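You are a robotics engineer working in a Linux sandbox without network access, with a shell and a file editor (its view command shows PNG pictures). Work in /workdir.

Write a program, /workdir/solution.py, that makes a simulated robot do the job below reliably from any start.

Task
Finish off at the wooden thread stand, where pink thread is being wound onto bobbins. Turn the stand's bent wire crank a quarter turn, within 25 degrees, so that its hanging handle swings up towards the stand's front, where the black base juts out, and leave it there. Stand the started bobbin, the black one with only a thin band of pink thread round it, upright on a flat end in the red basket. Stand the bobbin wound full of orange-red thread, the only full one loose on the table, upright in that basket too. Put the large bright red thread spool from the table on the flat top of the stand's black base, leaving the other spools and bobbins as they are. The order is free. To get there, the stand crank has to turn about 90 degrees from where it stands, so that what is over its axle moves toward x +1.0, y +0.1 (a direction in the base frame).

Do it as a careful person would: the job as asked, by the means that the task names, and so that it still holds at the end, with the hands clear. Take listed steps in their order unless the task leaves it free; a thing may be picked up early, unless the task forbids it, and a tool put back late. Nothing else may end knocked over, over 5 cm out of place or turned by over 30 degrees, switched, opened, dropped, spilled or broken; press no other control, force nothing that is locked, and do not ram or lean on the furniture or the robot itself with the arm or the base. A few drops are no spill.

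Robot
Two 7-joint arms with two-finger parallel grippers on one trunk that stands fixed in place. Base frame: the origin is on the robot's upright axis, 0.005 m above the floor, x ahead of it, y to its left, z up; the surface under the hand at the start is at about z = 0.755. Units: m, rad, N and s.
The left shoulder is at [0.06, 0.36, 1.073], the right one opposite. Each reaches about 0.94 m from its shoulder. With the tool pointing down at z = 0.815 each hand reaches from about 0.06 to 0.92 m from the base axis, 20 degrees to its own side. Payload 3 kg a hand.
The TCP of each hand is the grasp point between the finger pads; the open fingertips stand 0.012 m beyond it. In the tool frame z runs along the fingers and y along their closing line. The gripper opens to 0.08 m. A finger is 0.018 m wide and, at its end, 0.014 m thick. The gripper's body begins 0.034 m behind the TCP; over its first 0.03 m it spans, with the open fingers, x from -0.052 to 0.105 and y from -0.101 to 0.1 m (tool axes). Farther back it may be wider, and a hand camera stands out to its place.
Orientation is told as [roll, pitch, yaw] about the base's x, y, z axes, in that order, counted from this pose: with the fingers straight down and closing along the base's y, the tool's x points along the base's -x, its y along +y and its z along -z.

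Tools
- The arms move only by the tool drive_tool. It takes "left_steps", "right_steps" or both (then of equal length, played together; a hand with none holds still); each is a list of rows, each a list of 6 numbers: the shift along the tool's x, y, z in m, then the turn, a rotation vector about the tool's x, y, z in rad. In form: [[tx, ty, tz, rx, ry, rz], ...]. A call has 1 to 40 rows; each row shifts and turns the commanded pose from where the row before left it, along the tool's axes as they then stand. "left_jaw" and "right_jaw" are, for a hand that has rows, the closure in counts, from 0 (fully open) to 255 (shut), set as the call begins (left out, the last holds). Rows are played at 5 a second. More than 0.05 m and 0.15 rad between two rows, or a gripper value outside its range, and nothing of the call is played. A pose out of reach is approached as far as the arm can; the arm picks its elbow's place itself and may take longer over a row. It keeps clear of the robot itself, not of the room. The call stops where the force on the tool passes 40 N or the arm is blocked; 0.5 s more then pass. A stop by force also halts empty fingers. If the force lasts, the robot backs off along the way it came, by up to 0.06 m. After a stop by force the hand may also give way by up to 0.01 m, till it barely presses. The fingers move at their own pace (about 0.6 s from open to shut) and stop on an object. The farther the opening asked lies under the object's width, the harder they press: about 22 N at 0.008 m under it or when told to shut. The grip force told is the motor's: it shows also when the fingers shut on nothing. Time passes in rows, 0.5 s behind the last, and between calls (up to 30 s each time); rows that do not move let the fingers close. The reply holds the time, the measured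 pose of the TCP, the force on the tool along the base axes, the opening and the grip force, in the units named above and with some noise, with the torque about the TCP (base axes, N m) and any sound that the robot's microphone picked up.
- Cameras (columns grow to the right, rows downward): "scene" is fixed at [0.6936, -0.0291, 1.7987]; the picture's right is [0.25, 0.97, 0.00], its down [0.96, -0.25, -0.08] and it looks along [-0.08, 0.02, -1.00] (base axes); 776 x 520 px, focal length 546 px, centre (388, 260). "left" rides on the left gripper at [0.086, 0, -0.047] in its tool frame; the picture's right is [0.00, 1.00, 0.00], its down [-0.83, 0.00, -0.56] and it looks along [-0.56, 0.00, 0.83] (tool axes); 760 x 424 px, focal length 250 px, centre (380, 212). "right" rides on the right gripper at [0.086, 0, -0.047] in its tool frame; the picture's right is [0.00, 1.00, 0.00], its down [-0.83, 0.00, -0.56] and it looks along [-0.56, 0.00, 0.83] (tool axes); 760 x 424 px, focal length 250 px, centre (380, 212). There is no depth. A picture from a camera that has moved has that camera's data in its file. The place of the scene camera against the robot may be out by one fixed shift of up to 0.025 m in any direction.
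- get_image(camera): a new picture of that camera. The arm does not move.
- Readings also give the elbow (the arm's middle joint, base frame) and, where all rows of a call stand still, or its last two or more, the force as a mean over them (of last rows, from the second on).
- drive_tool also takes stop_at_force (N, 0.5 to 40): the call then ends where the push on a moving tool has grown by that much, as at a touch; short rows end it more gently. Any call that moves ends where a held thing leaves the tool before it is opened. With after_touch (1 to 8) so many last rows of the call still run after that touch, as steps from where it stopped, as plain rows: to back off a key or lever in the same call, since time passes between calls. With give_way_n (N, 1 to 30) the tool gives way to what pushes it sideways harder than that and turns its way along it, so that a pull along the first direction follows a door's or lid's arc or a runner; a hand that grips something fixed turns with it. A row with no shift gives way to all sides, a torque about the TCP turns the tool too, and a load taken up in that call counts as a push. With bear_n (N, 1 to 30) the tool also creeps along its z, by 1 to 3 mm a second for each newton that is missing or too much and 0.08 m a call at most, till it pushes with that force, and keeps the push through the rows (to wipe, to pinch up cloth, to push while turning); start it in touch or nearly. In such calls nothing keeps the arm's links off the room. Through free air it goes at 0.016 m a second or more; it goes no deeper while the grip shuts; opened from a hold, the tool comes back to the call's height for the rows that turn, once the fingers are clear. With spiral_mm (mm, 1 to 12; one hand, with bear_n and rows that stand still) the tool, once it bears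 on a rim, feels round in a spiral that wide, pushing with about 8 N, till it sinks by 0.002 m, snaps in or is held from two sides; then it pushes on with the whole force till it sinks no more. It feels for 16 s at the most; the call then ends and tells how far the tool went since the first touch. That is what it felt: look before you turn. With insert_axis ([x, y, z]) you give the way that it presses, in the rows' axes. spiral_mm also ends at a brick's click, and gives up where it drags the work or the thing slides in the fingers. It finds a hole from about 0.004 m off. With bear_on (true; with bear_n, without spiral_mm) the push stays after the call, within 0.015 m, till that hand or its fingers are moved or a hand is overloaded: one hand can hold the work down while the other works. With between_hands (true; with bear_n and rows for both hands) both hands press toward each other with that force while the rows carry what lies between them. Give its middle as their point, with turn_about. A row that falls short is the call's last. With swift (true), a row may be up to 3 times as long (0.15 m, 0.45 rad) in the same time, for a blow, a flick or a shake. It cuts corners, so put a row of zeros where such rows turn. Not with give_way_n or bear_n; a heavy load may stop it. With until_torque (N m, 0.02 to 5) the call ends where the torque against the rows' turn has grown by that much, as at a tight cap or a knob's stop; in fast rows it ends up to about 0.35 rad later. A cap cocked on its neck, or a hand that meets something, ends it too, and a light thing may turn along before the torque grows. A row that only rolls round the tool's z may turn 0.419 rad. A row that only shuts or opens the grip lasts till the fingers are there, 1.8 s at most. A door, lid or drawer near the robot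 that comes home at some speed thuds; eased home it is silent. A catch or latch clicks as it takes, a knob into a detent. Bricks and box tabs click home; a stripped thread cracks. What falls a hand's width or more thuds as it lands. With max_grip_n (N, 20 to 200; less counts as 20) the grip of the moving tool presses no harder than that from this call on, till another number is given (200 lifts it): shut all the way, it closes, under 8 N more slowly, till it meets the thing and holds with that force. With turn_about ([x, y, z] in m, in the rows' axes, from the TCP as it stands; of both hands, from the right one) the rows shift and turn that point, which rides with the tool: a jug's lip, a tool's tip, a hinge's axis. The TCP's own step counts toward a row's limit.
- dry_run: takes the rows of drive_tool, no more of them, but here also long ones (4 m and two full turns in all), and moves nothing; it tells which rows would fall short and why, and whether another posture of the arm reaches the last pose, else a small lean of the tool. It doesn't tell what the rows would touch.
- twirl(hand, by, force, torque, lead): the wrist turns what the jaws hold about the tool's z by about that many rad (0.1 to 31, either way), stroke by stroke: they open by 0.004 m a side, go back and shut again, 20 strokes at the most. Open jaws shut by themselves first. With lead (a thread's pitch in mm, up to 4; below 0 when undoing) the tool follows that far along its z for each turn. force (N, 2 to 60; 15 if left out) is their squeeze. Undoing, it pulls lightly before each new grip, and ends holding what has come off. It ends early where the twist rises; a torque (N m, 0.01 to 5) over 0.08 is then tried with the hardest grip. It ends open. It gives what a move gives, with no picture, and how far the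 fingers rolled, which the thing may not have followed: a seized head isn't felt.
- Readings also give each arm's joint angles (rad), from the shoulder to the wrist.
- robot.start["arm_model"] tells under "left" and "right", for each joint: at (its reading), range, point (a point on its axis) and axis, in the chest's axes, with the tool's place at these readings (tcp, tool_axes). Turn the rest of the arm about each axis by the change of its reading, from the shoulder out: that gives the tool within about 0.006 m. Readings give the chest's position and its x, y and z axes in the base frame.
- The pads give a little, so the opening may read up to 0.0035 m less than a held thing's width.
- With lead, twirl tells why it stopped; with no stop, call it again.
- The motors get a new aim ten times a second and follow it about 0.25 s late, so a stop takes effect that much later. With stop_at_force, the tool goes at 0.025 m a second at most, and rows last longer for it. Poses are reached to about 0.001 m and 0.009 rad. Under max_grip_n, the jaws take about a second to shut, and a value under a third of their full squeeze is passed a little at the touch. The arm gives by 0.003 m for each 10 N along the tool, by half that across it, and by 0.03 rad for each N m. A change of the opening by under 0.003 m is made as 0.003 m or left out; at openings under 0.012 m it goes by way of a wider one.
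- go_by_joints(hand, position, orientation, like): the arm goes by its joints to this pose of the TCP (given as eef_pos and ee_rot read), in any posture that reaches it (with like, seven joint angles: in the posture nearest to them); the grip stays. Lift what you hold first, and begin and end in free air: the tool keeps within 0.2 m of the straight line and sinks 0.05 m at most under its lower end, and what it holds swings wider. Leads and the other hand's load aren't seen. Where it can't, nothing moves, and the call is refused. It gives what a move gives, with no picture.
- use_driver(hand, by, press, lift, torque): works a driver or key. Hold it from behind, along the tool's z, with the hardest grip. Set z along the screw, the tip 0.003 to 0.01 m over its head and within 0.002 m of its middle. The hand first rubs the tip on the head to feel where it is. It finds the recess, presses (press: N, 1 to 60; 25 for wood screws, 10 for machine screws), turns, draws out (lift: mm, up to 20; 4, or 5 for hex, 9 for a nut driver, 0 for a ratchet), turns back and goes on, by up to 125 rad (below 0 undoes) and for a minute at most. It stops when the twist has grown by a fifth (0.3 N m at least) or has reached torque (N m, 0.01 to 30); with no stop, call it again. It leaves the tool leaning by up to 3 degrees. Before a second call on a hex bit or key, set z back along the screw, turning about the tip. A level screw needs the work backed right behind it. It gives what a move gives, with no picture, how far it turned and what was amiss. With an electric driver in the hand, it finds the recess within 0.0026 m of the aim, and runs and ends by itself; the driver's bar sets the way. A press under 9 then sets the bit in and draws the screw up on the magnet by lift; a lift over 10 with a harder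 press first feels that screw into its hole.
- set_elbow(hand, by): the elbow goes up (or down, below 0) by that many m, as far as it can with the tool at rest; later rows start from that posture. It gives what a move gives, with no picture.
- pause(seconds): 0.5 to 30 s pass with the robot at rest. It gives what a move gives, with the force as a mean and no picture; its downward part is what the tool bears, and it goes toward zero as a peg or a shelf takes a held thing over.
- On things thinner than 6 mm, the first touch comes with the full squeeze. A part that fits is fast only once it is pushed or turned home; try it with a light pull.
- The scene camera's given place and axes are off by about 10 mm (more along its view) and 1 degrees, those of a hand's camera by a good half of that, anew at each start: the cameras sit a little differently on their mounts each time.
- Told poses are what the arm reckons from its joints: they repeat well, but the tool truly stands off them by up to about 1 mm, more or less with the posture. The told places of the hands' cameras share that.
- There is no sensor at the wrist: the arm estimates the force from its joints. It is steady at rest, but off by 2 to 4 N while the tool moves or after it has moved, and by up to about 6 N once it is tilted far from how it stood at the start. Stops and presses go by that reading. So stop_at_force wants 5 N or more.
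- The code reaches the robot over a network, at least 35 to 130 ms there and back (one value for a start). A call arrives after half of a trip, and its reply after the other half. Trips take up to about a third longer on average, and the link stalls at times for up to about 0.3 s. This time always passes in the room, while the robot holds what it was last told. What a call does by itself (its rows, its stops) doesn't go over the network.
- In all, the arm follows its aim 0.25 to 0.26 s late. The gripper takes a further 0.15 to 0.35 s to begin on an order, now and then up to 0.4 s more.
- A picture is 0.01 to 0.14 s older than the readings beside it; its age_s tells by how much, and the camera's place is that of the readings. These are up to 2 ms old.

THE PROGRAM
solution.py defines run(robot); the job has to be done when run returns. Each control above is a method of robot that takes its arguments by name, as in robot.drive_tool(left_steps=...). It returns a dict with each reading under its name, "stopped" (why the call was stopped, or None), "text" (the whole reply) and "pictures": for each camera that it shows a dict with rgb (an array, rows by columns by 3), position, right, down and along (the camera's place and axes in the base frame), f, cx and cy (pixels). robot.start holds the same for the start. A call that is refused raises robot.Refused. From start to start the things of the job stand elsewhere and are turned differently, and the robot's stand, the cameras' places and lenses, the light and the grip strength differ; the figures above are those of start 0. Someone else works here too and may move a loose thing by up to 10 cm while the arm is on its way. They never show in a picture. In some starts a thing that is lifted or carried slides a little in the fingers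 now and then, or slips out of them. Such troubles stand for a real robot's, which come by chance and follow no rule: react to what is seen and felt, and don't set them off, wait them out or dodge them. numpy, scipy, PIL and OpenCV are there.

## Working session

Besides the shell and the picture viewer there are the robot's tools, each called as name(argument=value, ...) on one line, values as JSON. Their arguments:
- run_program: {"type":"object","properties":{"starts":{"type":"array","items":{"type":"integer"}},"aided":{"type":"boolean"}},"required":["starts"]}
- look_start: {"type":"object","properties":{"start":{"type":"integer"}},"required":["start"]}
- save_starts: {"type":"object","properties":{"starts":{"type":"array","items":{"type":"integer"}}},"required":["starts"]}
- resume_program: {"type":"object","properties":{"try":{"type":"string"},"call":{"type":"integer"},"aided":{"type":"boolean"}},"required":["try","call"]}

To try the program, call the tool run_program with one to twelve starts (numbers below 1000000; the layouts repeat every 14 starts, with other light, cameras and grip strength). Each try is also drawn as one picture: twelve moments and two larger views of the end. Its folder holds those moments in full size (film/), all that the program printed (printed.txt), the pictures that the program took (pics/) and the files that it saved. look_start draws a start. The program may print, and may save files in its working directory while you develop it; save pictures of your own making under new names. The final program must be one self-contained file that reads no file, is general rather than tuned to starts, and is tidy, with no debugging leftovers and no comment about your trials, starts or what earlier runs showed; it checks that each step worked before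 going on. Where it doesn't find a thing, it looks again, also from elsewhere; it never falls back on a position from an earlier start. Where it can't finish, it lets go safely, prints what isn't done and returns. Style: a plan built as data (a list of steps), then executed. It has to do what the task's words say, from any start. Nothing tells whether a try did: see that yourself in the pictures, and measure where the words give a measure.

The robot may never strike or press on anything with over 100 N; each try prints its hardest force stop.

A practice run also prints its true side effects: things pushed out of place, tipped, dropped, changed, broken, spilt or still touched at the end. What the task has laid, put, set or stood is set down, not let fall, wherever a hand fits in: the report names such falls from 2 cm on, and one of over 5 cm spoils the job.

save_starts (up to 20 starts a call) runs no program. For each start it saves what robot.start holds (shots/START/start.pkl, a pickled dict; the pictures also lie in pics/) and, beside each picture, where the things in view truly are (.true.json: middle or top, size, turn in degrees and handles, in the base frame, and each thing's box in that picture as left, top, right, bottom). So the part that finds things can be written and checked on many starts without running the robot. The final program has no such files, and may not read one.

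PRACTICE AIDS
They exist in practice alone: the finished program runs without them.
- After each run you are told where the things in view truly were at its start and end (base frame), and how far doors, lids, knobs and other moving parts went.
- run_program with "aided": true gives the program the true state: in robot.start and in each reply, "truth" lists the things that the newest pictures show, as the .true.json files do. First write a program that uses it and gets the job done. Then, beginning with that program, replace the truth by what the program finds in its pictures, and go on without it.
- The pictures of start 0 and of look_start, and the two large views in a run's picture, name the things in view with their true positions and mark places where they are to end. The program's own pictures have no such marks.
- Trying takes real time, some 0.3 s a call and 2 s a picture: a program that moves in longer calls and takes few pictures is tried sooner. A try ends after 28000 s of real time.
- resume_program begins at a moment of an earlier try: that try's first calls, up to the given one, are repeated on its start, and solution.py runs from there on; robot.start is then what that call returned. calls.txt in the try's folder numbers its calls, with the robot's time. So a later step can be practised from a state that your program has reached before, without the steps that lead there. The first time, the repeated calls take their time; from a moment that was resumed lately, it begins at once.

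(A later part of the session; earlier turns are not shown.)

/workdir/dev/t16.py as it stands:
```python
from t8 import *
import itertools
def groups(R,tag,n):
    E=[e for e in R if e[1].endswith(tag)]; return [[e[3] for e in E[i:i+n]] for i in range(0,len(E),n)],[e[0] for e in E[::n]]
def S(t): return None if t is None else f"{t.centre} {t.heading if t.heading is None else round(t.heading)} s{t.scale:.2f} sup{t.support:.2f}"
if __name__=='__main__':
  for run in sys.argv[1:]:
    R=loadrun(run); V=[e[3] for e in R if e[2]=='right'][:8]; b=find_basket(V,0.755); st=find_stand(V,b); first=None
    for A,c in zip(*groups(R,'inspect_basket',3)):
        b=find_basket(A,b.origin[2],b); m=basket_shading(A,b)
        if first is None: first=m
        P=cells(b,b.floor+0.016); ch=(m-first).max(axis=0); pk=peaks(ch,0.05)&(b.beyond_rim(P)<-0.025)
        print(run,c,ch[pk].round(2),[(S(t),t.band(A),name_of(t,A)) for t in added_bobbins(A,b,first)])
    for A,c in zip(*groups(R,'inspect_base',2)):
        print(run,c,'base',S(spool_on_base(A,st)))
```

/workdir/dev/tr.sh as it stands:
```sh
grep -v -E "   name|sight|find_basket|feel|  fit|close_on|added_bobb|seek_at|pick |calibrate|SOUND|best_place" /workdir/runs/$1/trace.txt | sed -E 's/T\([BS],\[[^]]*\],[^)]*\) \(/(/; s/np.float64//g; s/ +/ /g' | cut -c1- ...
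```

run_program(starts=[23,24,25,26,27,16,17], aided=true)

```text
start 23: the program ran to its end; ended at 267 s after 182 calls; force stops 0; side effects: none; picture: runs/018_start23/film.png
truly, at the start (base frame, m): stand crank middle [0.92, -0.047, 0.965], turned to 0.0 degrees (shut 0.0, open 360.0); started bobbin middle [0.513, 0.038, 0.779], turned -176.0 degrees; red basket top [0.768, -0.206, 0.768], turned -99.0 degrees; wound bobbin middle [0.439, -0.019, 0.779], turned -64.0 degrees; large thread spool middle [0.524, 0.156, 0.784], turned -94.0 degrees; thread stand base top [0.85, 0.033, 0.843], turned -94.0 degrees; filament tape roll middle [0.579, -0.472, 0.824], turned 114.0 degrees; right lid clip middle [0.693, 0.386, 0.859], turned to 0.0 degrees (shut 0.0, open 95.0); front lid clip middle [0.603, 0.459, 0.859], turned to 0.0 degrees (shut 0.0, open 95.0); open carton middle [0.675, -0.439, 0.81], turned -100.0 degrees; empty bobbin middle [0.702, 0.243, 0.779], turned -56.0 degrees; red basket middle [0.768, -0.206, 0.807], turned -99.0 degrees; clip lid middle [0.698, 0.452, 0.868], turned -94.0 degrees; wound bobbin middle [0.768, -0.284, 0.783], turned -17.0 degrees; wound bobbin middle [0.768, -0.23, 0.783], turned -41.0 degrees; wound bobbin middle [0.767, -0.192, 0.783], turned -47.0 degrees
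truly, at the end (base frame, m): stand crank middle [0.91, -0.047, 0.983], turned to -89.6 degrees (shut 0.0, open 360.0); started bobbin middle [0.694, -0.188, 0.783], turned 177.0 degrees; red basket top [0.768, -0.206, 0.768], turned -99.0 degrees; wound bobbin middle [0.718, -0.219, 0.783], turned -2.0 degrees; large thread spool middle [0.828, 0.001, 0.863], turned -79.0 degrees; thread stand base top [0.85, 0.031, 0.843], turned -94.0 degrees; front lid clip middle [0.603, 0.459, 0.859], turned to 0.0 degrees (shut 0.0, open 95.0); clip lid middle [0.698, 0.452, 0.868], turned -94.0 degrees; left lid clip middle [0.703, 0.517, 0.859], turned to 0.0 degrees (shut 0.0, open 95.0); right lid clip middle [0.693, 0.386, 0.859], turned to 0.0 degrees (shut 0.0, open 95.0); clear box middle [0.698, 0.452, 0.818], turned -94.0 degrees
truly, parts that move: stand crank turns from 0 (shut) to 360 (open) degrees: 0 at the start, -90.2 to 0 on the way, -89.6 at the end; right lid clip turns from 0 (shut) to 95 (open) degrees: 0 at the start, 0 to 0 on the way, 0 at the end; front lid clip turns from 0 (shut) to 95 (open) degrees: 0 at the start, 0 to 0 on the way, 0 at the end; back lid clip turns from 0 (shut) to 95 (open) degrees: 0 at the start, 0 to 0 on the way, 0 at the end; supply spool turns from 0 (shut) to 360 (open) degrees: 0 at the start, 0 to 0 on the way, -0 at the end; left lid clip turns from 0 (shut) to 95 (open) degrees: 0 at the start, 0 to 0 on the way, 0 at the end
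While trying to stand the wound bobbin in the basket: the wound bobbin is no longer where it was.

start 24: the program ran to its end; ended at 261 s after 172 calls; force stops 0; side effects: none; picture: runs/018_start24/film.png
truly, at the start (base frame, m): stand crank middle [0.903, -0.013, 0.966], turned to 0.0 degrees (shut 0.0, open 360.0); started bobbin middle [0.625, 0.07, 0.78], turned 102.0 degrees; red basket top [0.779, -0.194, 0.769], turned -90.0 degrees; wound bobbin middle [0.453, -0.025, 0.78], turned 150.0 degrees; large thread spool middle [0.48, 0.124, 0.785], turned -85.0 degrees; thread stand base top [0.822, 0.054, 0.844], turned -85.0 degrees; right lid clip middle [0.61, 0.377, 0.86], turned to 0.0 degrees (shut 0.0, open 95.0); yellow lure middle [0.791, 0.423, 0.911], turned -127.0 degrees; foam tape roll middle [0.896, 0.31, 0.934], turned -85.0 degrees; clip lid middle [0.605, 0.443, 0.869], turned -85.0 degrees; tall reel box lid middle [0.89, 0.312, 0.921], turned to -0.0 degrees (shut 0.0, open 120.0); back lid clip middle [0.7, 0.451, 0.86], turned to 0.0 degrees (shut 0.0, open 95.0); empty bobbin middle [0.642, 0.238, 0.78], turned -47.0 degrees; empty bobbin middle [0.663, 0.266, 0.78], turned -72.0 degrees; empty bobbin middle [0.677, 0.232, 0.78], turned -46.0 degrees; empty bobbin middle [0.651, 0.299, 0.78], turned -35.0 degrees
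truly, at the end (base frame, m): stand crank middle [0.893, -0.015, 0.984], turned to -89.9 degrees (shut 0.0, open 360.0); started bobbin middle [0.705, -0.189, 0.784], turned 75.0 degrees; red basket top [0.779, -0.194, 0.769], turned -90.0 degrees; wound bobbin middle [0.733, -0.215, 0.784], turned -138.0 degrees; large thread spool middle [0.804, 0.019, 0.864], turned -69.0 degrees; thread stand base top [0.822, 0.053, 0.844], turned -85.0 degrees; front lid clip middle [0.51, 0.435, 0.86], turned to 0.0 degrees (shut 0.0, open 95.0); left lid clip middle [0.599, 0.509, 0.86], turned to 0.0 degrees (shut 0.0, open 95.0); clip lid middle [0.605, 0.443, 0.869], turned -85.0 degrees; right lid clip middle [0.61, 0.377, 0.86], turned to 0.0 degrees (shut 0.0, open 95.0); back lid clip middle [0.7, 0.451, 0.86], turned to 0.0 degrees (shut 0.0, open 95.0); clear box middle [0.605, 0.443, 0.819], turned -85.0 degrees; squat reel box lid middle [0.771, 0.571, 0.893], turned to -0.0 degrees (shut 0.0, open 120.0); yellow lure middle [0.791, 0.423, 0.911], turned -127.0 degrees; medium silver lure middle [0.6, 0.445, 0.778], turned -70.0 degrees; medium silver lure middle [0.626, 0.472, 0.778], turned -72.0 degrees
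truly, parts that move: stand crank turns from 0 (shut) to 360 (open) degrees: 0 at the start, -89.9 to 0.1 on the way, -89.9 at the end; right lid clip turns from 0 (shut) to 95 (open) degrees: 0 at the start, 0 to 0 on the way, 0 at the end; tall reel box lid turns from 0 (shut) to 120 (open) degrees: -0 at the start, -0 to -0 on the way, -0 at the end; back lid clip turns from 0 (shut) to 95 (open) degrees: 0 at the start, 0 to 0 on the way, 0 at the end; front lid clip turns from 0 (shut) to 95 (open) degrees: 0 at the start, 0 to 0 on the way, 0 at the end; supply spool turns from 0 (shut) to 360 (open) degrees: 0 at the start, 0 to 436.3 on the way, 436.3 at the end; left lid clip turns from 0 (shut) to 95 (open) degrees: 0 at the start, 0 to 0 on the way, 0 at the end; squat reel box lid turns from 0 (shut) to 120 (open) degrees: -0 at the start, -0 to -0 on the way, -0 at the end

start 25: the program ran to its end; ended at 308 s after 199 calls; force stops 0; side effects: none; picture: runs/018_start25/film.png
truly, at the start (base frame, m): stand crank middle [0.888, 0.015, 0.962], turned to 0.0 degrees (shut 0.0, open 360.0); started bobbin middle [0.586, 0.079, 0.777], turned -27.0 degrees; red basket top [0.755, -0.16, 0.765], turned -93.0 degrees; wound bobbin middle [0.504, -0.088, 0.777], turned -92.0 degrees; large thread spool middle [0.471, 0.172, 0.782], turned -88.0 degrees; thread stand base top [0.81, 0.086, 0.84], turned -88.0 degrees; right lid clip middle [0.614, 0.419, 0.856], turned to 0.0 degrees (shut 0.0, open 95.0); clip lid middle [0.611, 0.485, 0.865], turned -88.0 degrees; front lid clip middle [0.516, 0.482, 0.856], turned to 0.0 degrees (shut 0.0, open 95.0); empty bobbin middle [0.639, 0.279, 0.777], turned -50.0 degrees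; empty bobbin middle [0.661, 0.306, 0.777], turned -74.0 degrees; empty bobbin middle [0.651, 0.339, 0.777], turned -37.0 degrees; empty bobbin middle [0.673, 0.271, 0.777], turned -49.0 degrees; empty bobbin middle [0.681, 0.238, 0.777], turned -28.0 degrees; empty bobbin middle [0.686, 0.334, 0.777], turned -63.0 degrees; empty bobbin middle [0.697, 0.301, 0.777], turned -29.0 degrees
truly, at the end (base frame, m): stand crank middle [0.878, 0.014, 0.98], turned to -90.1 degrees (shut 0.0, open 360.0); started bobbin middle [0.682, -0.147, 0.781], turned -58.0 degrees; red basket top [0.755, -0.16, 0.765], turned -93.0 degrees; wound bobbin middle [0.706, -0.179, 0.781], turned -52.0 degrees; large thread spool middle [0.793, 0.051, 0.86], turned -72.0 degrees; thread stand base top [0.81, 0.085, 0.84], turned -88.0 degrees; front lid clip middle [0.516, 0.482, 0.856], turned to 0.0 degrees (shut 0.0, open 95.0); clip lid middle [0.611, 0.485, 0.865], turned -88.0 degrees; left lid clip middle [0.609, 0.552, 0.856], turned to 0.0 degrees (shut 0.0, open 95.0); right lid clip middle [0.614, 0.419, 0.856], turned to 0.0 degrees (shut 0.0, open 95.0); back lid clip middle [0.706, 0.489, 0.856], turned to 0.0 degrees (shut 0.0, open 95.0); clear box middle [0.611, 0.485, 0.815], turned -88.0 degrees; yellow lure middle [0.796, 0.456, 0.898], turned -129.0 degrees; squat reel box lid middle [0.784, 0.605, 0.886], turned to -0.0 degrees (shut 0.0, open 120.0); treble hook middle [0.559, 0.446, 0.777], turned -172.0 degrees; medium silver lure middle [0.607, 0.487, 0.775], turned -73.0 degrees
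truly, parts that move: stand crank turns from 0 (shut) to 360 (open) degrees: 0 at the start, -90.2 to 0 on the way, -90.1 at the end; right lid clip turns from 0 (shut) to 95 (open) degrees: 0 at the start, 0 to 0 on the way, 0 at the end; front lid clip turns from 0 (shut) to 95 (open) degrees: 0 at the start, 0 to 0 on the way, 0 at the end; tall reel box lid turns from 0 (shut) to 120 (open) degrees: -0 at the start, -0 to -0 on the way, -0 at the end; supply spool turns from 0 (shut) to 360 (open) degrees: 0 at the start, 0 to 312.1 on the way, 312.1 at the end; squat reel box lid turns from 0 (shut) to 120 (open) degrees: -0 at the start, -0 to -0 on the way, -0 at the end; left lid clip turns from 0 (shut) to 95 (open) degrees: 0 at the start, 0 to 0 on the way, 0 at the end; back lid clip turns from 0 (shut) to 95 (open) degrees: 0 at the start, 0 to 0 on the way, 0 at the end

start 26: the program ran to its end; ended at 694 s after 465 calls; force stops 0; side effects: none; picture: runs/018_start26/film.png
truly, at the start (base frame, m): stand crank middle [0.912, -0.012, 0.958], turned to 0.0 degrees (shut 0.0, open 360.0); started bobbin middle [0.586, 0.012, 0.772], turned -169.0 degrees; red basket top [0.779, -0.188, 0.761], turned -92.0 degrees; wound bobbin middle [0.52, -0.112, 0.772], turned 31.0 degrees; large thread spool middle [0.495, 0.143, 0.777], turned -88.0 degrees; thread stand base top [0.833, 0.059, 0.836], turned -88.0 degrees; right lid clip middle [0.636, 0.391, 0.852], turned to 0.0 degrees (shut 0.0, open 95.0); empty bobbin middle [0.662, 0.25, 0.772], turned -50.0 degrees; empty bobbin middle [0.704, 0.209, 0.772], turned -27.0 degrees; empty bobbin middle [0.696, 0.243, 0.772], turned -49.0 degrees; empty bobbin middle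 [0.684, 0.278, 0.772], turned -74.0 degrees; front lid clip middle [0.538, 0.453, 0.852], turned to 0.0 degrees (shut 0.0, open 95.0); empty bobbin middle [0.674, 0.311, 0.772], turned -37.0 degrees; clip lid middle [0.634, 0.457, 0.861], turned -88.0 degrees; empty bobbin middle [0.72, 0.273, 0.772], turned -29.0 degrees; empty bobbin middle [0.739, 0.237, 0.772], turned -83.0 degrees
truly, at the end (base frame, m): stand crank middle [0.902, -0.014, 0.976], turned to -91.1 degrees (shut 0.0, open 360.0); started bobbin middle [0.649, -0.026, 0.772], turned -172.0 degrees; red basket top [0.779, -0.188, 0.761], turned -92.0 degrees; wound bobbin middle [0.727, -0.211, 0.776], turned 71.0 degrees; large thread spool middle [0.817, 0.023, 0.856], turned -72.0 degrees; thread stand base top [0.834, 0.057, 0.836], turned -88.0 degrees; front lid clip middle [0.538, 0.453, 0.852], turned to 0.0 degrees (shut 0.0, open 95.0); clip lid middle [0.634, 0.457, 0.861], turned -88.0 degrees; left lid clip middle [0.631, 0.523, 0.852], turned to 0.0 degrees (shut 0.0, open 95.0); right lid clip middle [0.636, 0.391, 0.852], turned to 0.0 degrees (shut 0.0, open 95.0); clear box middle [0.633, 0.457, 0.81], turned -88.0 degrees; yellow lure middle [0.818, 0.428, 0.907], turned -129.0 degrees; short silver lure middle [0.569, 0.47, 0.77], turned -8.0 degrees; squat reel box lid middle [0.806, 0.577, 0.877], turned to -0.0 degrees (shut 0.0, open 120.0); treble hook middle [0.582, 0.418, 0.772], turned -171.0 degrees
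truly, parts that move: stand crank turns from 0 (shut) to 360 (open) degrees: 0 at the start, -91.8 to 0 on the way, -91.1 at the end; right lid clip turns from 0 (shut) to 95 (open) degrees: 0 at the start, 0 to 0 on the way, 0 at the end; front lid clip turns from 0 (shut) to 95 (open) degrees: 0 at the start, 0 to 0 on the way, 0 at the end; back lid clip turns from 0 (shut) to 95 (open) degrees: 0 at the start, 0 to 0 on the way, 0 at the end; supply spool turns from 0 (shut) to 360 (open) degrees: 0 at the start, 0 to 0 on the way, 0 at the end; tall reel box lid turns from 0 (shut) to 120 (open) degrees: -0 at the start, -0 to -0 on the way, -0 at the end; left lid clip turns from 0 (shut) to 95 (open) degrees: 0 at the start, 0 to 0 on the way, 0 at the end; squat reel box lid turns from 0 (shut) to 120 (open) degrees: -0 at the start, -0 to -0 on the way, -0 at the end
While trying to stand the started bobbin in the basket: the started bobbin is no longer where it was.
While trying to stand the started bobbin in the basket: the started bobbin is nowhere in sight.
While trying to stand the started bobbin in the basket: the started bobbin is nowhere in sight.
While trying to stand the started bobbin in the basket: the started bobbin is nowhere in sight.
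While trying to stand the started bobbin in the basket: the started bobbin is nowhere in sight.
While trying to stand the started bobbin in the basket: the started bobbin is nowhere in sight.
While trying to stand the started bobbin in the basket: the started bobbin is nowhere in sight.
While trying to stand

start 27: the program ran to its end; ended at 247 s after 169 calls; force stops 0; side effects: none; picture: runs/018_start27/film.png
truly, at the start (base frame, m): stand crank middle [0.889, -0.003, 0.963], turned to 0.0 degrees (shut 0.0, open 360.0); started bobbin middle [0.63, 0.112, 0.777], turned 115.0 degrees; red basket top [0.748, -0.173, 0.766], turned -95.0 degrees; wound bobbin middle [0.514, -0.045, 0.777], turned 88.0 degrees; large thread spool middle [0.48, 0.172, 0.782], turned -90.0 degrees; thread stand base top [0.814, 0.071, 0.841], turned -90.0 degrees; right lid clip middle [0.633, 0.412, 0.857], turned to 0.0 degrees (shut 0.0, open 95.0); front lid clip middle [0.538, 0.479, 0.857], turned to 0.0 degrees (shut 0.0, open 95.0); empty bobbin middle [0.652, 0.271, 0.777], turned -52.0 degrees; clip lid middle [0.633, 0.478, 0.866], turned -90.0 degrees; empty bobbin middle [0.675, 0.297, 0.777], turned -77.0 degrees; empty bobbin middle [0.666, 0.331, 0.777], turned -40.0 degrees; empty bobbin middle [0.685, 0.262, 0.777], turned -51.0 degrees; empty bobbin middle [0.692, 0.228, 0.777], turned -30.0 degrees; treble hook middle [0.579, 0.442, 0.777], turned -174.0 degrees; empty bobbin middle [0.701, 0.323, 0.777], turned -66.0 degrees
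truly, at the end (base frame, m): stand crank middle [0.878, -0.004, 0.981], turned to -90.7 degrees (shut 0.0, open 360.0); started bobbin middle [0.677, -0.159, 0.781], turned 82.0 degrees; red basket top [0.748, -0.172, 0.766], turned -95.0 degrees; wound bobbin middle [0.703, -0.189, 0.781], turned 125.0 degrees; large thread spool middle [0.793, 0.038, 0.861], turned -75.0 degrees; thread stand base top [0.814, 0.071, 0.841], turned -91.0 degrees; front lid clip middle [0.538, 0.479, 0.857], turned to 0.0 degrees (shut 0.0, open 95.0); clip lid middle [0.633, 0.478, 0.866], turned -90.0 degrees; left lid clip middle [0.634, 0.545, 0.857], turned to 0.0 degrees (shut 0.0, open 95.0); right lid clip middle [0.633, 0.412, 0.857], turned to 0.0 degrees (shut 0.0, open 95.0); back lid clip middle [0.728, 0.478, 0.857], turned to 0.0 degrees (shut 0.0, open 95.0); clear box middle [0.633, 0.478, 0.815], turned -90.0 degrees; short silver lure middle [0.57, 0.494, 0.775], turned -11.0 degrees; yellow lure middle [0.816, 0.441, 0.908], turned -132.0 degrees; treble hook middle [0.579, 0.442, 0.777], turned -174.0 degrees; squat reel box lid middle [0.811, 0.59, 0.889], turned to -0.0 degrees (shut 0.0, open 120.0)
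truly, parts that move: stand crank turns from 0 (shut) to 360 (open) degrees: 0 at the start, -92.5 to 0.1 on the way, -90.7 at the end; right lid clip turns from 0 (shut) to 95 (open) degrees: 0 at the start, 0 to 0 on the way, 0 at the end; front lid clip turns from 0 (shut) to 95 (open) degrees: 0 at the start, 0 to 0 on the way, 0 at the end; supply spool turns from 0 (shut) to 360 (open) degrees: 0 at the start, 0 to 475.8 on the way, 475.8 at the end; tall reel box lid turns from 0 (shut) to 120 (open) degrees: -0 at the start, -0 to -0 on the way, -0 at the end; left lid clip turns from 0 (shut) to 95 (open) degrees: 0 at the start, 0 to 0 on the way, 0 at the end; squat reel box lid turns from 0 (shut) to 120 (open) degrees: -0 at the start, -0 to -0 on the way, -0 at the end; back lid clip turns from 0 (shut) to 95 (open) degrees: 0 at the start, 0 to 0 on the way, 0 at the end

start 16: the program ran to its end; ended at 286 s after 195 calls; force stops 0; side effects: none; picture: runs/018_start16/film.png
truly, at the start (base frame, m): stand crank middle [0.854, -0.011, 0.965], turned to 0.0 degrees (shut 0.0, open 360.0); started bobbin middle [0.458, 0.058, 0.779], turned -36.0 degrees; red basket top [0.716, -0.183, 0.768], turned -94.0 degrees; wound bobbin middle [0.444, -0.031, 0.779], turned -57.0 degrees; large thread spool middle [0.443, 0.158, 0.784], turned -90.0 degrees; thread stand base top [0.778, 0.062, 0.843], turned -90.0 degrees; filament tape roll middle [0.547, -0.465, 0.825], turned 119.0 degrees; right lid clip middle [0.592, 0.4, 0.859], turned to 0.0 degrees (shut 0.0, open 95.0); empty bobbin middle [0.613, 0.259, 0.779], turned -52.0 degrees; empty bobbin middle [0.654, 0.217, 0.779], turned -29.0 degrees; empty bobbin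 middle [0.647, 0.251, 0.779], turned -51.0 degrees; supply spool middle [0.857, 0.057, 0.979], turned to 0.0 degrees (shut 0.0, open 360.0); red basket middle [0.716, -0.183, 0.807], turned -94.0 degrees; empty bobbin middle [0.636, 0.286, 0.779], turned -76.0 degrees; empty bobbin middle [0.689, 0.243, 0.779], turned -85.0 degrees; wound bobbin middle [0.718, -0.207, 0.783], turned -36.0 degrees
truly, at the end (base frame, m): stand crank middle [0.843, -0.013, 0.983], turned to -89.2 degrees (shut 0.0, open 360.0); started bobbin middle [0.613, -0.174, 0.783], turned 5.0 degrees; red basket top [0.716, -0.183, 0.768], turned -94.0 degrees; wound bobbin middle [0.652, -0.187, 0.783], turned -71.0 degrees; large thread spool middle [0.758, 0.028, 0.863], turned -74.0 degrees; thread stand base top [0.778, 0.061, 0.843], turned -89.0 degrees; front lid clip middle [0.496, 0.466, 0.859], turned to 0.0 degrees (shut 0.0, open 95.0); clip lid middle [0.591, 0.467, 0.868], turned -90.0 degrees; left lid clip middle [0.591, 0.533, 0.859], turned to 0.0 degrees (shut 0.0, open 95.0); right lid clip middle [0.592, 0.4, 0.859], turned to 0.0 degrees (shut 0.0, open 95.0); back lid clip middle [0.687, 0.467, 0.859], turned to 0.0 degrees (shut 0.0, open 95.0); yellow lure middle [0.775, 0.432, 0.908], turned -131.0 degrees; clear box middle [0.591, 0.467, 0.817], turned -90.0 degrees; squat reel box lid middle [0.767, 0.581, 0.893], turned to -0.0 degrees (shut 0.0, open 120.0); treble hook middle [0.533, 0.446, 0.779], turned 176.0 degrees; treble hook middle [0.538, 0.429, 0.779], turned -173.0 degrees
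truly, parts that move: stand crank turns from 0 (shut) to 360 (open) degrees: 0 at the start, -89.2 to 0 on the way, -89.2 at the end; right lid clip turns from 0 (shut) to 95 (open) degrees: 0 at the start, 0 to 0 on the way, 0 at the end; supply spool turns from 0 (shut) to 360 (open) degrees: 0 at the start, 0 to 0 on the way, 0 at the end; front lid clip turns from 0 (shut) to 95 (open) degrees: 0 at the start, 0 to 0 on the way, 0 at the end; back lid clip turns from 0 (shut) to 95 (open) degrees: 0 at the start, 0 to 0 on the way, 0 at the end; tall reel box lid turns from 0 (shut) to 120 (open) degrees: -0 at the start, -0 to -0 on the way, -0 at the end; left lid clip turns from 0 (shut) to 95 (open) degrees: 0 at the start, 0 to 0 on the way, 0 at the end; squat reel box lid turns from 0 (shut) to 120 (open) degrees: -0 at the start, -0 to -0 on the way, -0 at the end

start 17: the program ran to its end; ended at 786 s after 534 calls; force stops 0; side effects: none; picture: runs/018_start17/film.png
truly, at the start (base frame, m): stand crank middle [0.924, -0.081, 0.952], turned to 0.0 degrees (shut 0.0, open 360.0); started bobbin middle [0.53, -0.014, 0.766], turned -129.0 degrees; red basket top [0.769, -0.237, 0.755], turned -100.0 degrees; wound bobbin middle [0.446, -0.053, 0.766], turned 19.0 degrees; large thread spool middle [0.533, 0.131, 0.772], turned -96.0 degrees; thread stand base top [0.856, 0.0, 0.83], turned -96.0 degrees; right lid clip middle [0.707, 0.356, 0.846], turned to 0.0 degrees (shut 0.0, open 95.0); empty bobbin middle [0.713, 0.213, 0.766], turned -58.0 degrees; empty bobbin middle [0.746, 0.202, 0.766], turned -57.0 degrees; empty bobbin middle [0.738, 0.238, 0.766], turned -82.0 degrees; empty bobbin middle [0.749,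 0.167, 0.766], turned -35.0 degrees; empty bobbin middle [0.733, 0.272, 0.766], turned -45.0 degrees; empty bobbin middle [0.774, 0.228, 0.766], turned -36.0 degrees; empty bobbin middle [0.767, 0.262, 0.766], turned -71.0 degrees; front lid clip middle [0.619, 0.431, 0.846], turned to 0.0 degrees (shut 0.0, open 95.0); clip lid middle [0.713, 0.422, 0.855], turned -96.0 degrees
truly, at the end (base frame, m): stand crank middle [0.914, -0.083, 0.97], turned to -88.0 degrees (shut 0.0, open 360.0); started bobbin middle [0.701, -0.219, 0.77], turned -166.0 degrees; red basket top [0.769, -0.237, 0.755], turned -100.0 degrees; wound bobbin middle [0.722, -0.25, 0.77], turned 50.0 degrees; large thread spool middle [0.529, 0.126, 0.781], turned -168.0 degrees; thread stand base top [0.857, -0.003, 0.83], turned -96.0 degrees; front lid clip middle [0.619, 0.431, 0.846], turned to 0.0 degrees (shut 0.0, open 95.0); clip lid middle [0.713, 0.422, 0.855], turned -96.0 degrees; left lid clip middle [0.72, 0.488, 0.846], turned to 0.0 degrees (shut 0.0, open 95.0); right lid clip middle [0.707, 0.356, 0.846], turned to 0.0 degrees (shut 0.0, open 95.0)
truly, parts that move: stand crank turns from 0 (shut) to 360 (open) degrees: 0 at the start, -90.4 to 0 on the way, -88 at the end; right lid clip turns from 0 (shut) to 95 (open) degrees: 0 at the start, 0 to 0 on the way, 0 at the end; front lid clip turns from 0 (shut) to 95 (open) degrees: 0 at the start, 0 to 0 on the way, 0 at the end; left lid clip turns from 0 (shut) to 95 (open) degrees: 0 at the start, 0 to 0 on the way, 0 at the end; back lid clip turns from 0 (shut) to 95 (open) degrees: 0 at the start, 0 to 0 on the way, 0 at the end; supply spool turns from 0 (shut) to 360 (open) degrees: 0 at the start, 0 to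 0 on the way, -0 at the end
While trying to put the large spool on the stand's base: it slipped out of the fingers.
While trying to put the large spool on the stand's base: the large spool is nowhere in sight.
While trying to put the large spool on the stand's base: the large spool is nowhere in sight.
While trying to put the large spool on the stand's base: the large spool is nowhere in sight.
While trying to put the large spool on the stand's base: the large spool is nowhere in sight.
While trying to put the large spool on the stand's base: the large spool is nowhere in sight.
While trying to put the large spool on the stand's base: the large spool is nowhere in sight.
While trying to put the large spool on the stand
```

```bash
cd /workdir; cat dev/t21.py; cat dev/t8.py | head -20; grep -n "" runs/018_start26/trace.txt | sed -n 30,75p | cut -c1-220; echo; grep -A28 STOPPED runs/018_start17/trace.txt | cut -c1-220; sh dev/tr.sh 018_start25
```

```text
from t16 import *
run,a,b=sys.argv[1],int(sys.argv[2]),int(sys.argv[3]); P=np.array(eval(sys.argv[4])); table=P[2]-0.014
R=loadrun(run); vs=views(R,a,b); L=lumps(vs,table,P[:2]-0.08,P[:2]+0.08); print(L,[v.bulk_at(P[None]) for v in vs])
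for l in L: print(S(recognise(vs,l,table)))
print([[t['centre'] for t in e[4] if t['name'] in('wound bobbin','started bobbin')][:2] for e in R if a<=e[0]<=b and e[4]])
ims=[]
for v in vs:
    v2=View.__new__(View); v2.__dict__.update(v.__dict__); v2.rgb=np.repeat((np.clip(v.darkness,0,1)*255).astype(np.uint8)[...,None],3,2); v2.rgb[v.bulk>0,2]=0; v2.rgb[v.clear==0,0]=0
    ims+=[crop(v,P,0.09,350,1),crop(v2,P,0.09,350,1)]
cv2.imwrite('/workdir/dev/o.png',np.hstack(ims))
import sys; sys.path.insert(0,'/workdir/dev')
from data import *
def crop(v,p,half=0.035,size=300,gamma=0.6):
    c=v.project(np.array([p]))[0]; r=half*v.focal/v.depth(np.array([p]))[0]
    M=np.array([[size/2/r,0,size/2-c[0]*size/2/r],[0,size/2/r,size/2-c[1]*size/2/r]])
    im=cv2.warpAffine(bgr(v),M,(size,size),flags=cv2.INTER_CUBIC)
    return (255*(im/255.)**gamma).astype(np.uint8)
if __name__=='__main__':
    R=loadrun('008_start1'); V={e[0]:e[3] for e in R}; print([(e[0],e[1]) for e in R if 40<e[0]<120])
    ims=[crop(V[48],[0.4441,-0.0378,0.7765]),crop(V[73],[0.4775,-0.0448,0.7787]),crop(V[91],[0.4663,-0.1186,0.7764]),crop(V[97],V[97].tool[0]),
     crop(V[61],[0.4775,-0.0448,0.7787]),crop(V[63],[0.4775,-0.0448,0.7787]),crop(V[44],[0.4441,-0.0378,0.7765]),crop(V[87],[0.4663,-0.1186,0.7764])]
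    cv2.imwrite('/workdir/dev/o.png',np.vstack([np.hstack(ims[:4]),np.hstack(ims[4:])]))
30:#73 t104 sight [2] [0.5864 0.0109 0.7717] 0.2000 -> {large spool:T(S,[0.4949 0.1426 0.7758],2,s0.958,sup1.00),started bobbin:T(B,[0.5866 0.0111 0.7715],None,s0.963,sup1.00)} 
31:#73 t104 locate started bobbin right -> (T(B,[0.5866 0.0111 0.7715],None,s0.963,sup1.00),.) 
32:#74 t104 best_grasp right T(B,[0.5866 0.0111 0.7715],None,s0.963,sup1.00) (FOR_BASKET) -> (FOR_BASKET,P([0.5866 0.0111 0.7808],[  0.  14. -15.])) 
33:#77 t108   fit /pick T(B,[0.5798 0.0129 0.7715],None,s0.962,sup0.11)
34:While trying to stand the started bobbin in the basket: the started bobbin is no longer where it was.
35:#85 t121    name T(S,[0.4951 0.1422 0.7757],2,s0.957,sup1.00) 0.7197 large spool
36:#85 t121    name T(B,[ 0.6494 -0.0265  0.7718],None,s0.959,sup1.00) 0.1869 started bobbin
37:#85 t121    name T(B,[0.7046 0.2079 0.7713],None,s0.948,sup1.00) -0.0384 None
38:#85 t121 sight [2] [0.5866 0.0111 0.7715] 0.2000 -> {large spool:T(S,[0.4951 0.1422 0.7757],2,s0.957,sup1.00),started bobbin:T(B,[ 0.6494 -0.0265  0.7718],None,s0.959,sup1.00)} 
39:#91 t132    name T(S,[0.4953 0.1425 0.777 ],2,s0.965,sup1.00) 0.6999 large spool
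40:#91 t132    name T(B,[ 0.6494 -0.0263  0.7715],None,s0.960,sup1.00) 0.6581 wound bobbin
41:#91 t132 sight [2] [ 0.6494 -0.0265  0.7718] 0.2000 -> {large spool:T(S,[0.4953 0.1425 0.777 ],2,s0.965,sup1.00),wound bobbin:T(B,[ 0.6494 -0.0263  0.7715],None,s0.960,sup1.00)} 
42:#91 t132 added_bobbins [3] Basket([ 0.7785 -0.1886  0.7575],-2.3,0.977) a(2, 200, 200) -> (T(B,[ 0.7266 -0.2112  0.7757],None,s0.977,sup0.94)) 
43:#91 t132    name T(B,[ 0.7266 -0.2112  0.7757],None,s0.977,sup0.94) None None
44:#91 t132 seek_at_goal started bobbin right -> None 
45:#115 t163    name T(S,[0.4947 0.1428 0.777 ],2,s0.951,sup1.00) 0.7074 large spool
46:#115 t163    name T(B,[ 0.6494 -0.0263  0.7716],None,s0.953,sup1.00) 0.1760 started bobbin
47:#115 t163 sight [10] [0.55 0.  ] 0.4500 -> {large spool:T(S,[0.4947 0.1428 0.777 ],2,s0.951,sup1.00),started bobbin:T(B,[ 0.6494 -0.0263  0.7716],None,s0.953,sup1.00)} 
48:#120 t174    name T(S,[0.4954 0.1421 0.7769],2,s0.963,sup0.98) 0.7101 large spool
49:#120 t174    name T(B,[ 0.6492 -0.0265  0.7715],None,s0.959,sup1.00) 0.6593 wound bobbin
50:#120 t174 sight [2] [ 0.6494 -0.0263  0.7716] 0.2000 -> {large spool:T(S,[0.4954 0.1421 0.7769],2,s0.963,sup0.98),wound bobbin:T(B,[ 0.6492 -0.0265  0.7715],None,s0.959,sup1.00)} 
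51:While trying to stand the started bobbin in the basket: the started bobbin is nowhere in sight.
52:#120 t174 added_bobbins [3] Basket([ 0.7785 -0.1886  0.7575],-2.3,0.977) a(2, 200, 200) -> (T(B,[ 0.7266 -0.2112  0.7757],None,s0.977,sup0.94)) 
53:#120 t174    name T(B,[ 0.7266 -0.2112  0.7757],None,s0.977,sup0.94) None None
54:#120 t174 seek_at_goal started bobbin right -> None 
55:#144 t207    name T(S,[0.4948 0.1428 0.777 ],2,s0.953,sup1.00) 0.7082 large spool
56:#144 t207    name T(B,[ 0.6495 -0.0263  0.7719],None,s0.955,sup1.00) 0.1912 started bobbin
57:#144 t207 sight [10] [0.55 0.  ] 0.4500 -> {large spool:T(S,[0.4948 0.1428 0.777 ],2,s0.953,sup1.00),started bobbin:T(B,[ 0.6495 -0.0263  0.7719],None,s0.955,sup1.00)} 
58:#150 t220    name T(S,[0.4953 0.1423 0.7768],2,s0.959,sup1.00) 0.6994 large spool
59:#150 t220    name T(B,[ 0.6493 -0.0264  0.7715],None,s0.961,sup1.00) 0.6599 wound bobbin
60:#150 t220 sight [2] [ 0.6495 -0.0263  0.7719] 0.2000 -> {large spool:T(S,[0.4953 0.1423 0.7768],2,s0.959,sup1.00),wound bobbin:T(B,[ 0.6493 -0.0264  0.7715],None,s0.961,sup1.00)} 
61:While trying to stand the started bobbin in the basket: the started bobbin is nowhere in sight.
62:#150 t220 added_bobbins [3] Basket([ 0.7785 -0.1886  0.7575],-2.3,0.977) a(2, 200, 200) -> (T(B,[ 0.7266 -0.2112  0.7757],None,s0.977,sup0.94)) 
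63:#150 t220    name T(B,[ 0.7266 -0.2112  0.7757],None,s0.977,sup0.94) None None
64:#150 t220 seek_at_goal started bobbin right -> None 
65:#174 t255    name T(S,[0.4947 0.1427 0.7771],3,s0.952,sup1.00) 0.7080 large spool
66:#174 t255    name T(B,[ 0.6494 -0.0264  0.7716],None,s0.952,sup1.00) 0.1785 started bobbin
67:#174 t255 sight [10] [0.55 0.  ] 0.4500 -> {large spool:T(S,[0.4947 0.1427 0.7771],3,s0.952,sup1.00),started bobbin:T(B,[ 0.6494 -0.0264  0.7716],None,s0.952,sup1.00)} 
68:#179 t265    name T(S,[0.4958 0.1421 0.7769],2,s0.962,sup1.00) 0.7076 large spool
69:#179 t265    name T(B,[ 0.6493 -0.0263  0.7716],None,s0.963,sup1.00) 0.6638 wound bobbin
70:#179 t265 sight [2] [ 0.6494 -0.0264  0.7716] 0.2000 -> {large spool:T(S,[0.4958 0.1421 0.7769],2,s0.962,sup1.00),wound bobbin:T(B,[ 0.6493 -0.0263  0.7716],None,s0.963,sup1.00)} 
71:While trying to stand the started bobbin in the basket: the started bobbin is nowhere in sight.
72:#179 t265 added_bobbins [3] Basket([ 0.7785 -0.1886  0.7575],-2.3,0.977) a(2, 200, 200) -> (T(B,[ 0.7266 -0.2112  0.7757],None,s0.977,sup0.94)) 
73:#179 t265    name T(B,[ 0.7266 -0.2112  0.7757],None,s0.977,sup0.94) None None
74:#179 t265 seek_at_goal started bobbin right -> None 
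75:#203 t295    name T(S,[0.4948 0.1427 0.7773],2,s0.952,sup1.00) 0.7119 large spool

#113 t167 STOPPED stopped in row 6 (right hand): the held thing left the tool; the commanded pose is now the measured one
#113 t167 SOUND ['heard: thud']
While trying to put the large spool on the stand's base: it slipped out of the fingers.
#124 t184 sight [2] [0.5991 0.0966 0.8838] 0.2000 -> {} 
#128 t189 spool_on_base [2] Stand([ 0.9329 -0.0086  0.9665],-5.0,sw13.1) -> None 
#128 t189 seek_at_goal large spool right -> None 
#152 t223    name T(S,[0.5316 0.1295 0.7703],98,s0.969,sup0.99) 0.6754 large spool
#152 t223    name T(B,[0.8515 0.1473 0.7649],None,s0.924,sup0.98) -0.0035 None
#152 t223 sight [10] [0.55 0.  ] 0.4500 -> {large spool:T(S,[0.5316 0.1295 0.7703],98,s0.969,sup0.99)} 
#158 t236 sight [2] [0.5316 0.1295 0.7703] 0.2000 -> {} 
While trying to put the large spool on the stand's base: the large spool is nowhere in sight.
#166 t245 spool_on_base [2] Stand([ 0.9329 -0.0086  0.9665],-5.0,sw13.1) -> None 
#166 t245 seek_at_goal large spool right -> None 
#190 t279    name T(S,[0.5318 0.1295 0.77  ],100,s0.966,sup0.99) 0.6770 large spool
#190 t279    name T(B,[0.852  0.1474 0.7645],None,s0.920,sup0.98) -0.0057 None
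#190 t279 sight [10] [0.55 0.  ] 0.4500 -> {large spool:T(S,[0.5318 0.1295 0.77  ],100,s0.966,sup0.99)} 
#195 t289 sight [2] [0.5318 0.1295 0.77  ] 0.2000 -> {} 
While trying to put the large spool on the stand's base: the large spool is nowhere in sight.
#203 t297 spool_on_base [2] Stand([ 0.9329 -0.0086  0.9665],-5.0,sw13.1) -> None 
#203 t297 seek_at_goal large spool right -> None 
#227 t330    name T(S,[0.5309 0.1302 0.7697],101,s0.978,sup0.99) 0.6809 large spool
#227 t330    name T(B,[0.8516 0.1473 0.765 ],None,s0.919,sup0.99) -0.0120 None
#227 t330 sight [10] [0.55 0.  ] 0.4500 -> {large spool:T(S,[0.5309 0.1302 0.7697],101,s0.978,sup0.99)} 
#233 t344 sight [2] [0.5309 0.1302 0.7697] 0.2000 -> {} 
While trying to put the large spool on the stand's base: the large spool is nowhere in sight.
#241 t352 spool_on_base [2] Stand([ 0.9329 -0.0086  0.9665],-5.0,sw13.1) -> None 
#241 t352 seek_at_goal large spool right -> None 
#265 t386    name T(S,[0.5317 0.1298 0.7702],99,s0.972,sup0.99) 0.6791 large spool
#265 t386    name T(B,[0.8516 0.1472 0.7649],None,s0.920,sup1.00) -0.0085 None
#35 t47 find_stand [8] Basket([ 0.755 -0.1601 0.7624],-2.5,0.968) -> Stand([0.8881 0.0867 0.9766],2.2,sw13.1) 
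#45 t64 locate wound bobbin right -> (T(B,[ 0.5046 -0.0883 0.7769],None,s0.968,sup1.00),.) 
#46 t64 best_grasp right (FOR_BASKET) -> (FOR_BASKET,P([ 0.5046 -0.0883 0.7862],[ 0. 14. 0.])) 
#60 t87 set_down right P([ 0.7074 -0.1789 0.7898],[ 0. 14. 39.5]) -> [ 0.7077 -0.1785 0.7799] 
#73 t104 locate started bobbin right -> (T(B,[0.5865 0.0788 0.7768],None,s0.970,sup1.00),.) 
#74 t104 best_grasp right (FOR_BASKET) -> (FOR_BASKET,P([0.5865 0.0788 0.7861],[ 0. 14. 0.])) 
#89 t131 set_down right P([ 0.6806 -0.1475 0.7898],[ 0. 14. -30.5]) -> [ 0.6818 -0.1469 0.7803] 
#106 t153 locate large spool left -> (T(S,[0.4707 0.1716 0.7817],2,s0.979,sup0.99),.) 
#107 t155 best_grasp left (FOR_BASE) -> (None,None) 
#108 t155 best_grasp left (TILTED,BY_FINGERTIPS) -> (TILTED,P([0.4707 0.1716 0.7837],[0. 0. 2.1])) 
#124 t183 set_down left P([ 0.49 -0.11 0.7836],[0. 0. 0.]) -> [ 0.4898 -0.1098 0.7824] 
#134 t198 locate large spool left -> (T(S,[ 0.4897 -0.11 0.7811],0,s0.983,sup0.96),.) 
#136 t202 best_grasp left (FOR_BASE) -> (FOR_BASE,P([ 0.4897 -0.11 0.7831],[ 0. -20. -0.1])) 
#148 t226 set_down left P([0.7915 0.0527 0.8618],[ 0. -20. 17.2]) -> [0.7926 0.0523 0.8595] 
#153 t230 spool_on_base [2] Stand([0.8883 0.0865 0.9765],2.2,sw13.8) -> T(S,[0.7912 0.0516 0.86 ],17,s0.983,sup1.00) 
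#161 t243 inspect_crank -> right Stand([0.8892 0.0865 0.9765],2.2,sw15.7)
#177 t272 inspect_crank -> right Stand([0.8897 0.0859 0.9764],2.2,sw103.3)
#189 t289 spool_on_base [2] Stand([0.8897 0.0859 0.9764],2.2,sw103.3) -> T(S,[0.7919 0.0501 0.8606],18,s0.984,sup1.00) 
#197 t303 inspect_crank -> right Stand([0.8905 0.0856 0.9765],2.2,sw103.4)
#199 t308 end
```

```bash
cd /workdir/dev; python t21.py 018_start26 86 91 0.6494,-0.0263,0.7715; cp o.png o1.png; python t21.py 018_start17 153 158 0.529,0.126,0.766; python - <<E
import cv2,numpy as np
cv2.imwrite('o.png',np.vstack([cv2.imread('o1.png'),cv2.imread('o.png')]))
E
sh tr.sh 018_start17 | head -14
```

```text
[[ 0.6504 -0.0283  0.7735]] [array([0.0156]), array([0.0155])]
[ 0.6494 -0.0263  0.7714] None s0.96 sup1.00
[[[0.649, -0.026, 0.772], [0.727, -0.211, 0.776]], [[0.649, -0.026, 0.772], [0.727, -0.211, 0.776]]]
[[0.533 0.121 0.768]] [array([0.0199]), array([0.0174])]
[0.5307 0.1221 0.7683] 106 s1.00 sup0.59
[[[0.701, -0.219, 0.77], [0.722, -0.25, 0.77]], [[0.701, -0.219, 0.77], [0.722, -0.25, 0.77]]]
#35 t49 find_stand [8] Basket([ 0.7711 -0.2362 0.7505],-10.1,0.941) -> Stand([ 0.9338 -0.0084 0.9661],-4.9,sw12.9) 
#45 t68 locate wound bobbin right -> (T(B,[ 0.4461 -0.0526 0.7648],None,s0.934,sup1.00),.) 
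#46 t68 best_grasp right (FOR_BASKET) -> (FOR_BASKET,P([ 0.4461 -0.0526 0.7737],[ 0. 14. 0.])) 
#60 t92 set_down right P([ 0.7224 -0.2488 0.7766],[ 0. 14. 32.]) -> [ 0.7235 -0.2485 0.7688] 
#71 t105 locate started bobbin right -> (T(B,[ 0.5304 -0.0136 0.7647],None,s0.936,sup1.00),.) 
#72 t105 best_grasp right (FOR_BASKET) -> (FOR_BASKET,P([ 0.5304 -0.0136 0.7735],[ 0. 14. 0.])) 
#87 t130 set_down right P([ 0.7011 -0.2178 0.7764],[ 0. 14. -38.]) -> [ 0.7011 -0.2182 0.7688] 
#104 t153 locate large spool right -> (T(S,[0.5325 0.1315 0.7691],-6,s0.979,sup1.00),.) 
#105 t153 best_grasp right (FOR_BASE) -> (FOR_BASE,P([0.5325 0.1315 0.7711],[ 0. -20. -5.7])) 
#113 t167 STOPPED stopped in row 6 (right hand): the held thing left the tool; the commanded pose is now the measured one
While trying to put the large spool on the stand's base: it slipped out of the fingers.
#128 t189 spool_on_base [2] Stand([ 0.9329 -0.0086 0.9665],-5.0,sw13.1) -> None 
#166 t245 spool_on_base [2] Stand([ 0.9329 -0.0086 0.9665],-5.0,sw13.1) -> None 
#203 t297 spool_on_base [2] Stand([ 0.9329 -0.0086 0.9665],-5.0,sw13.1) -> None 
```

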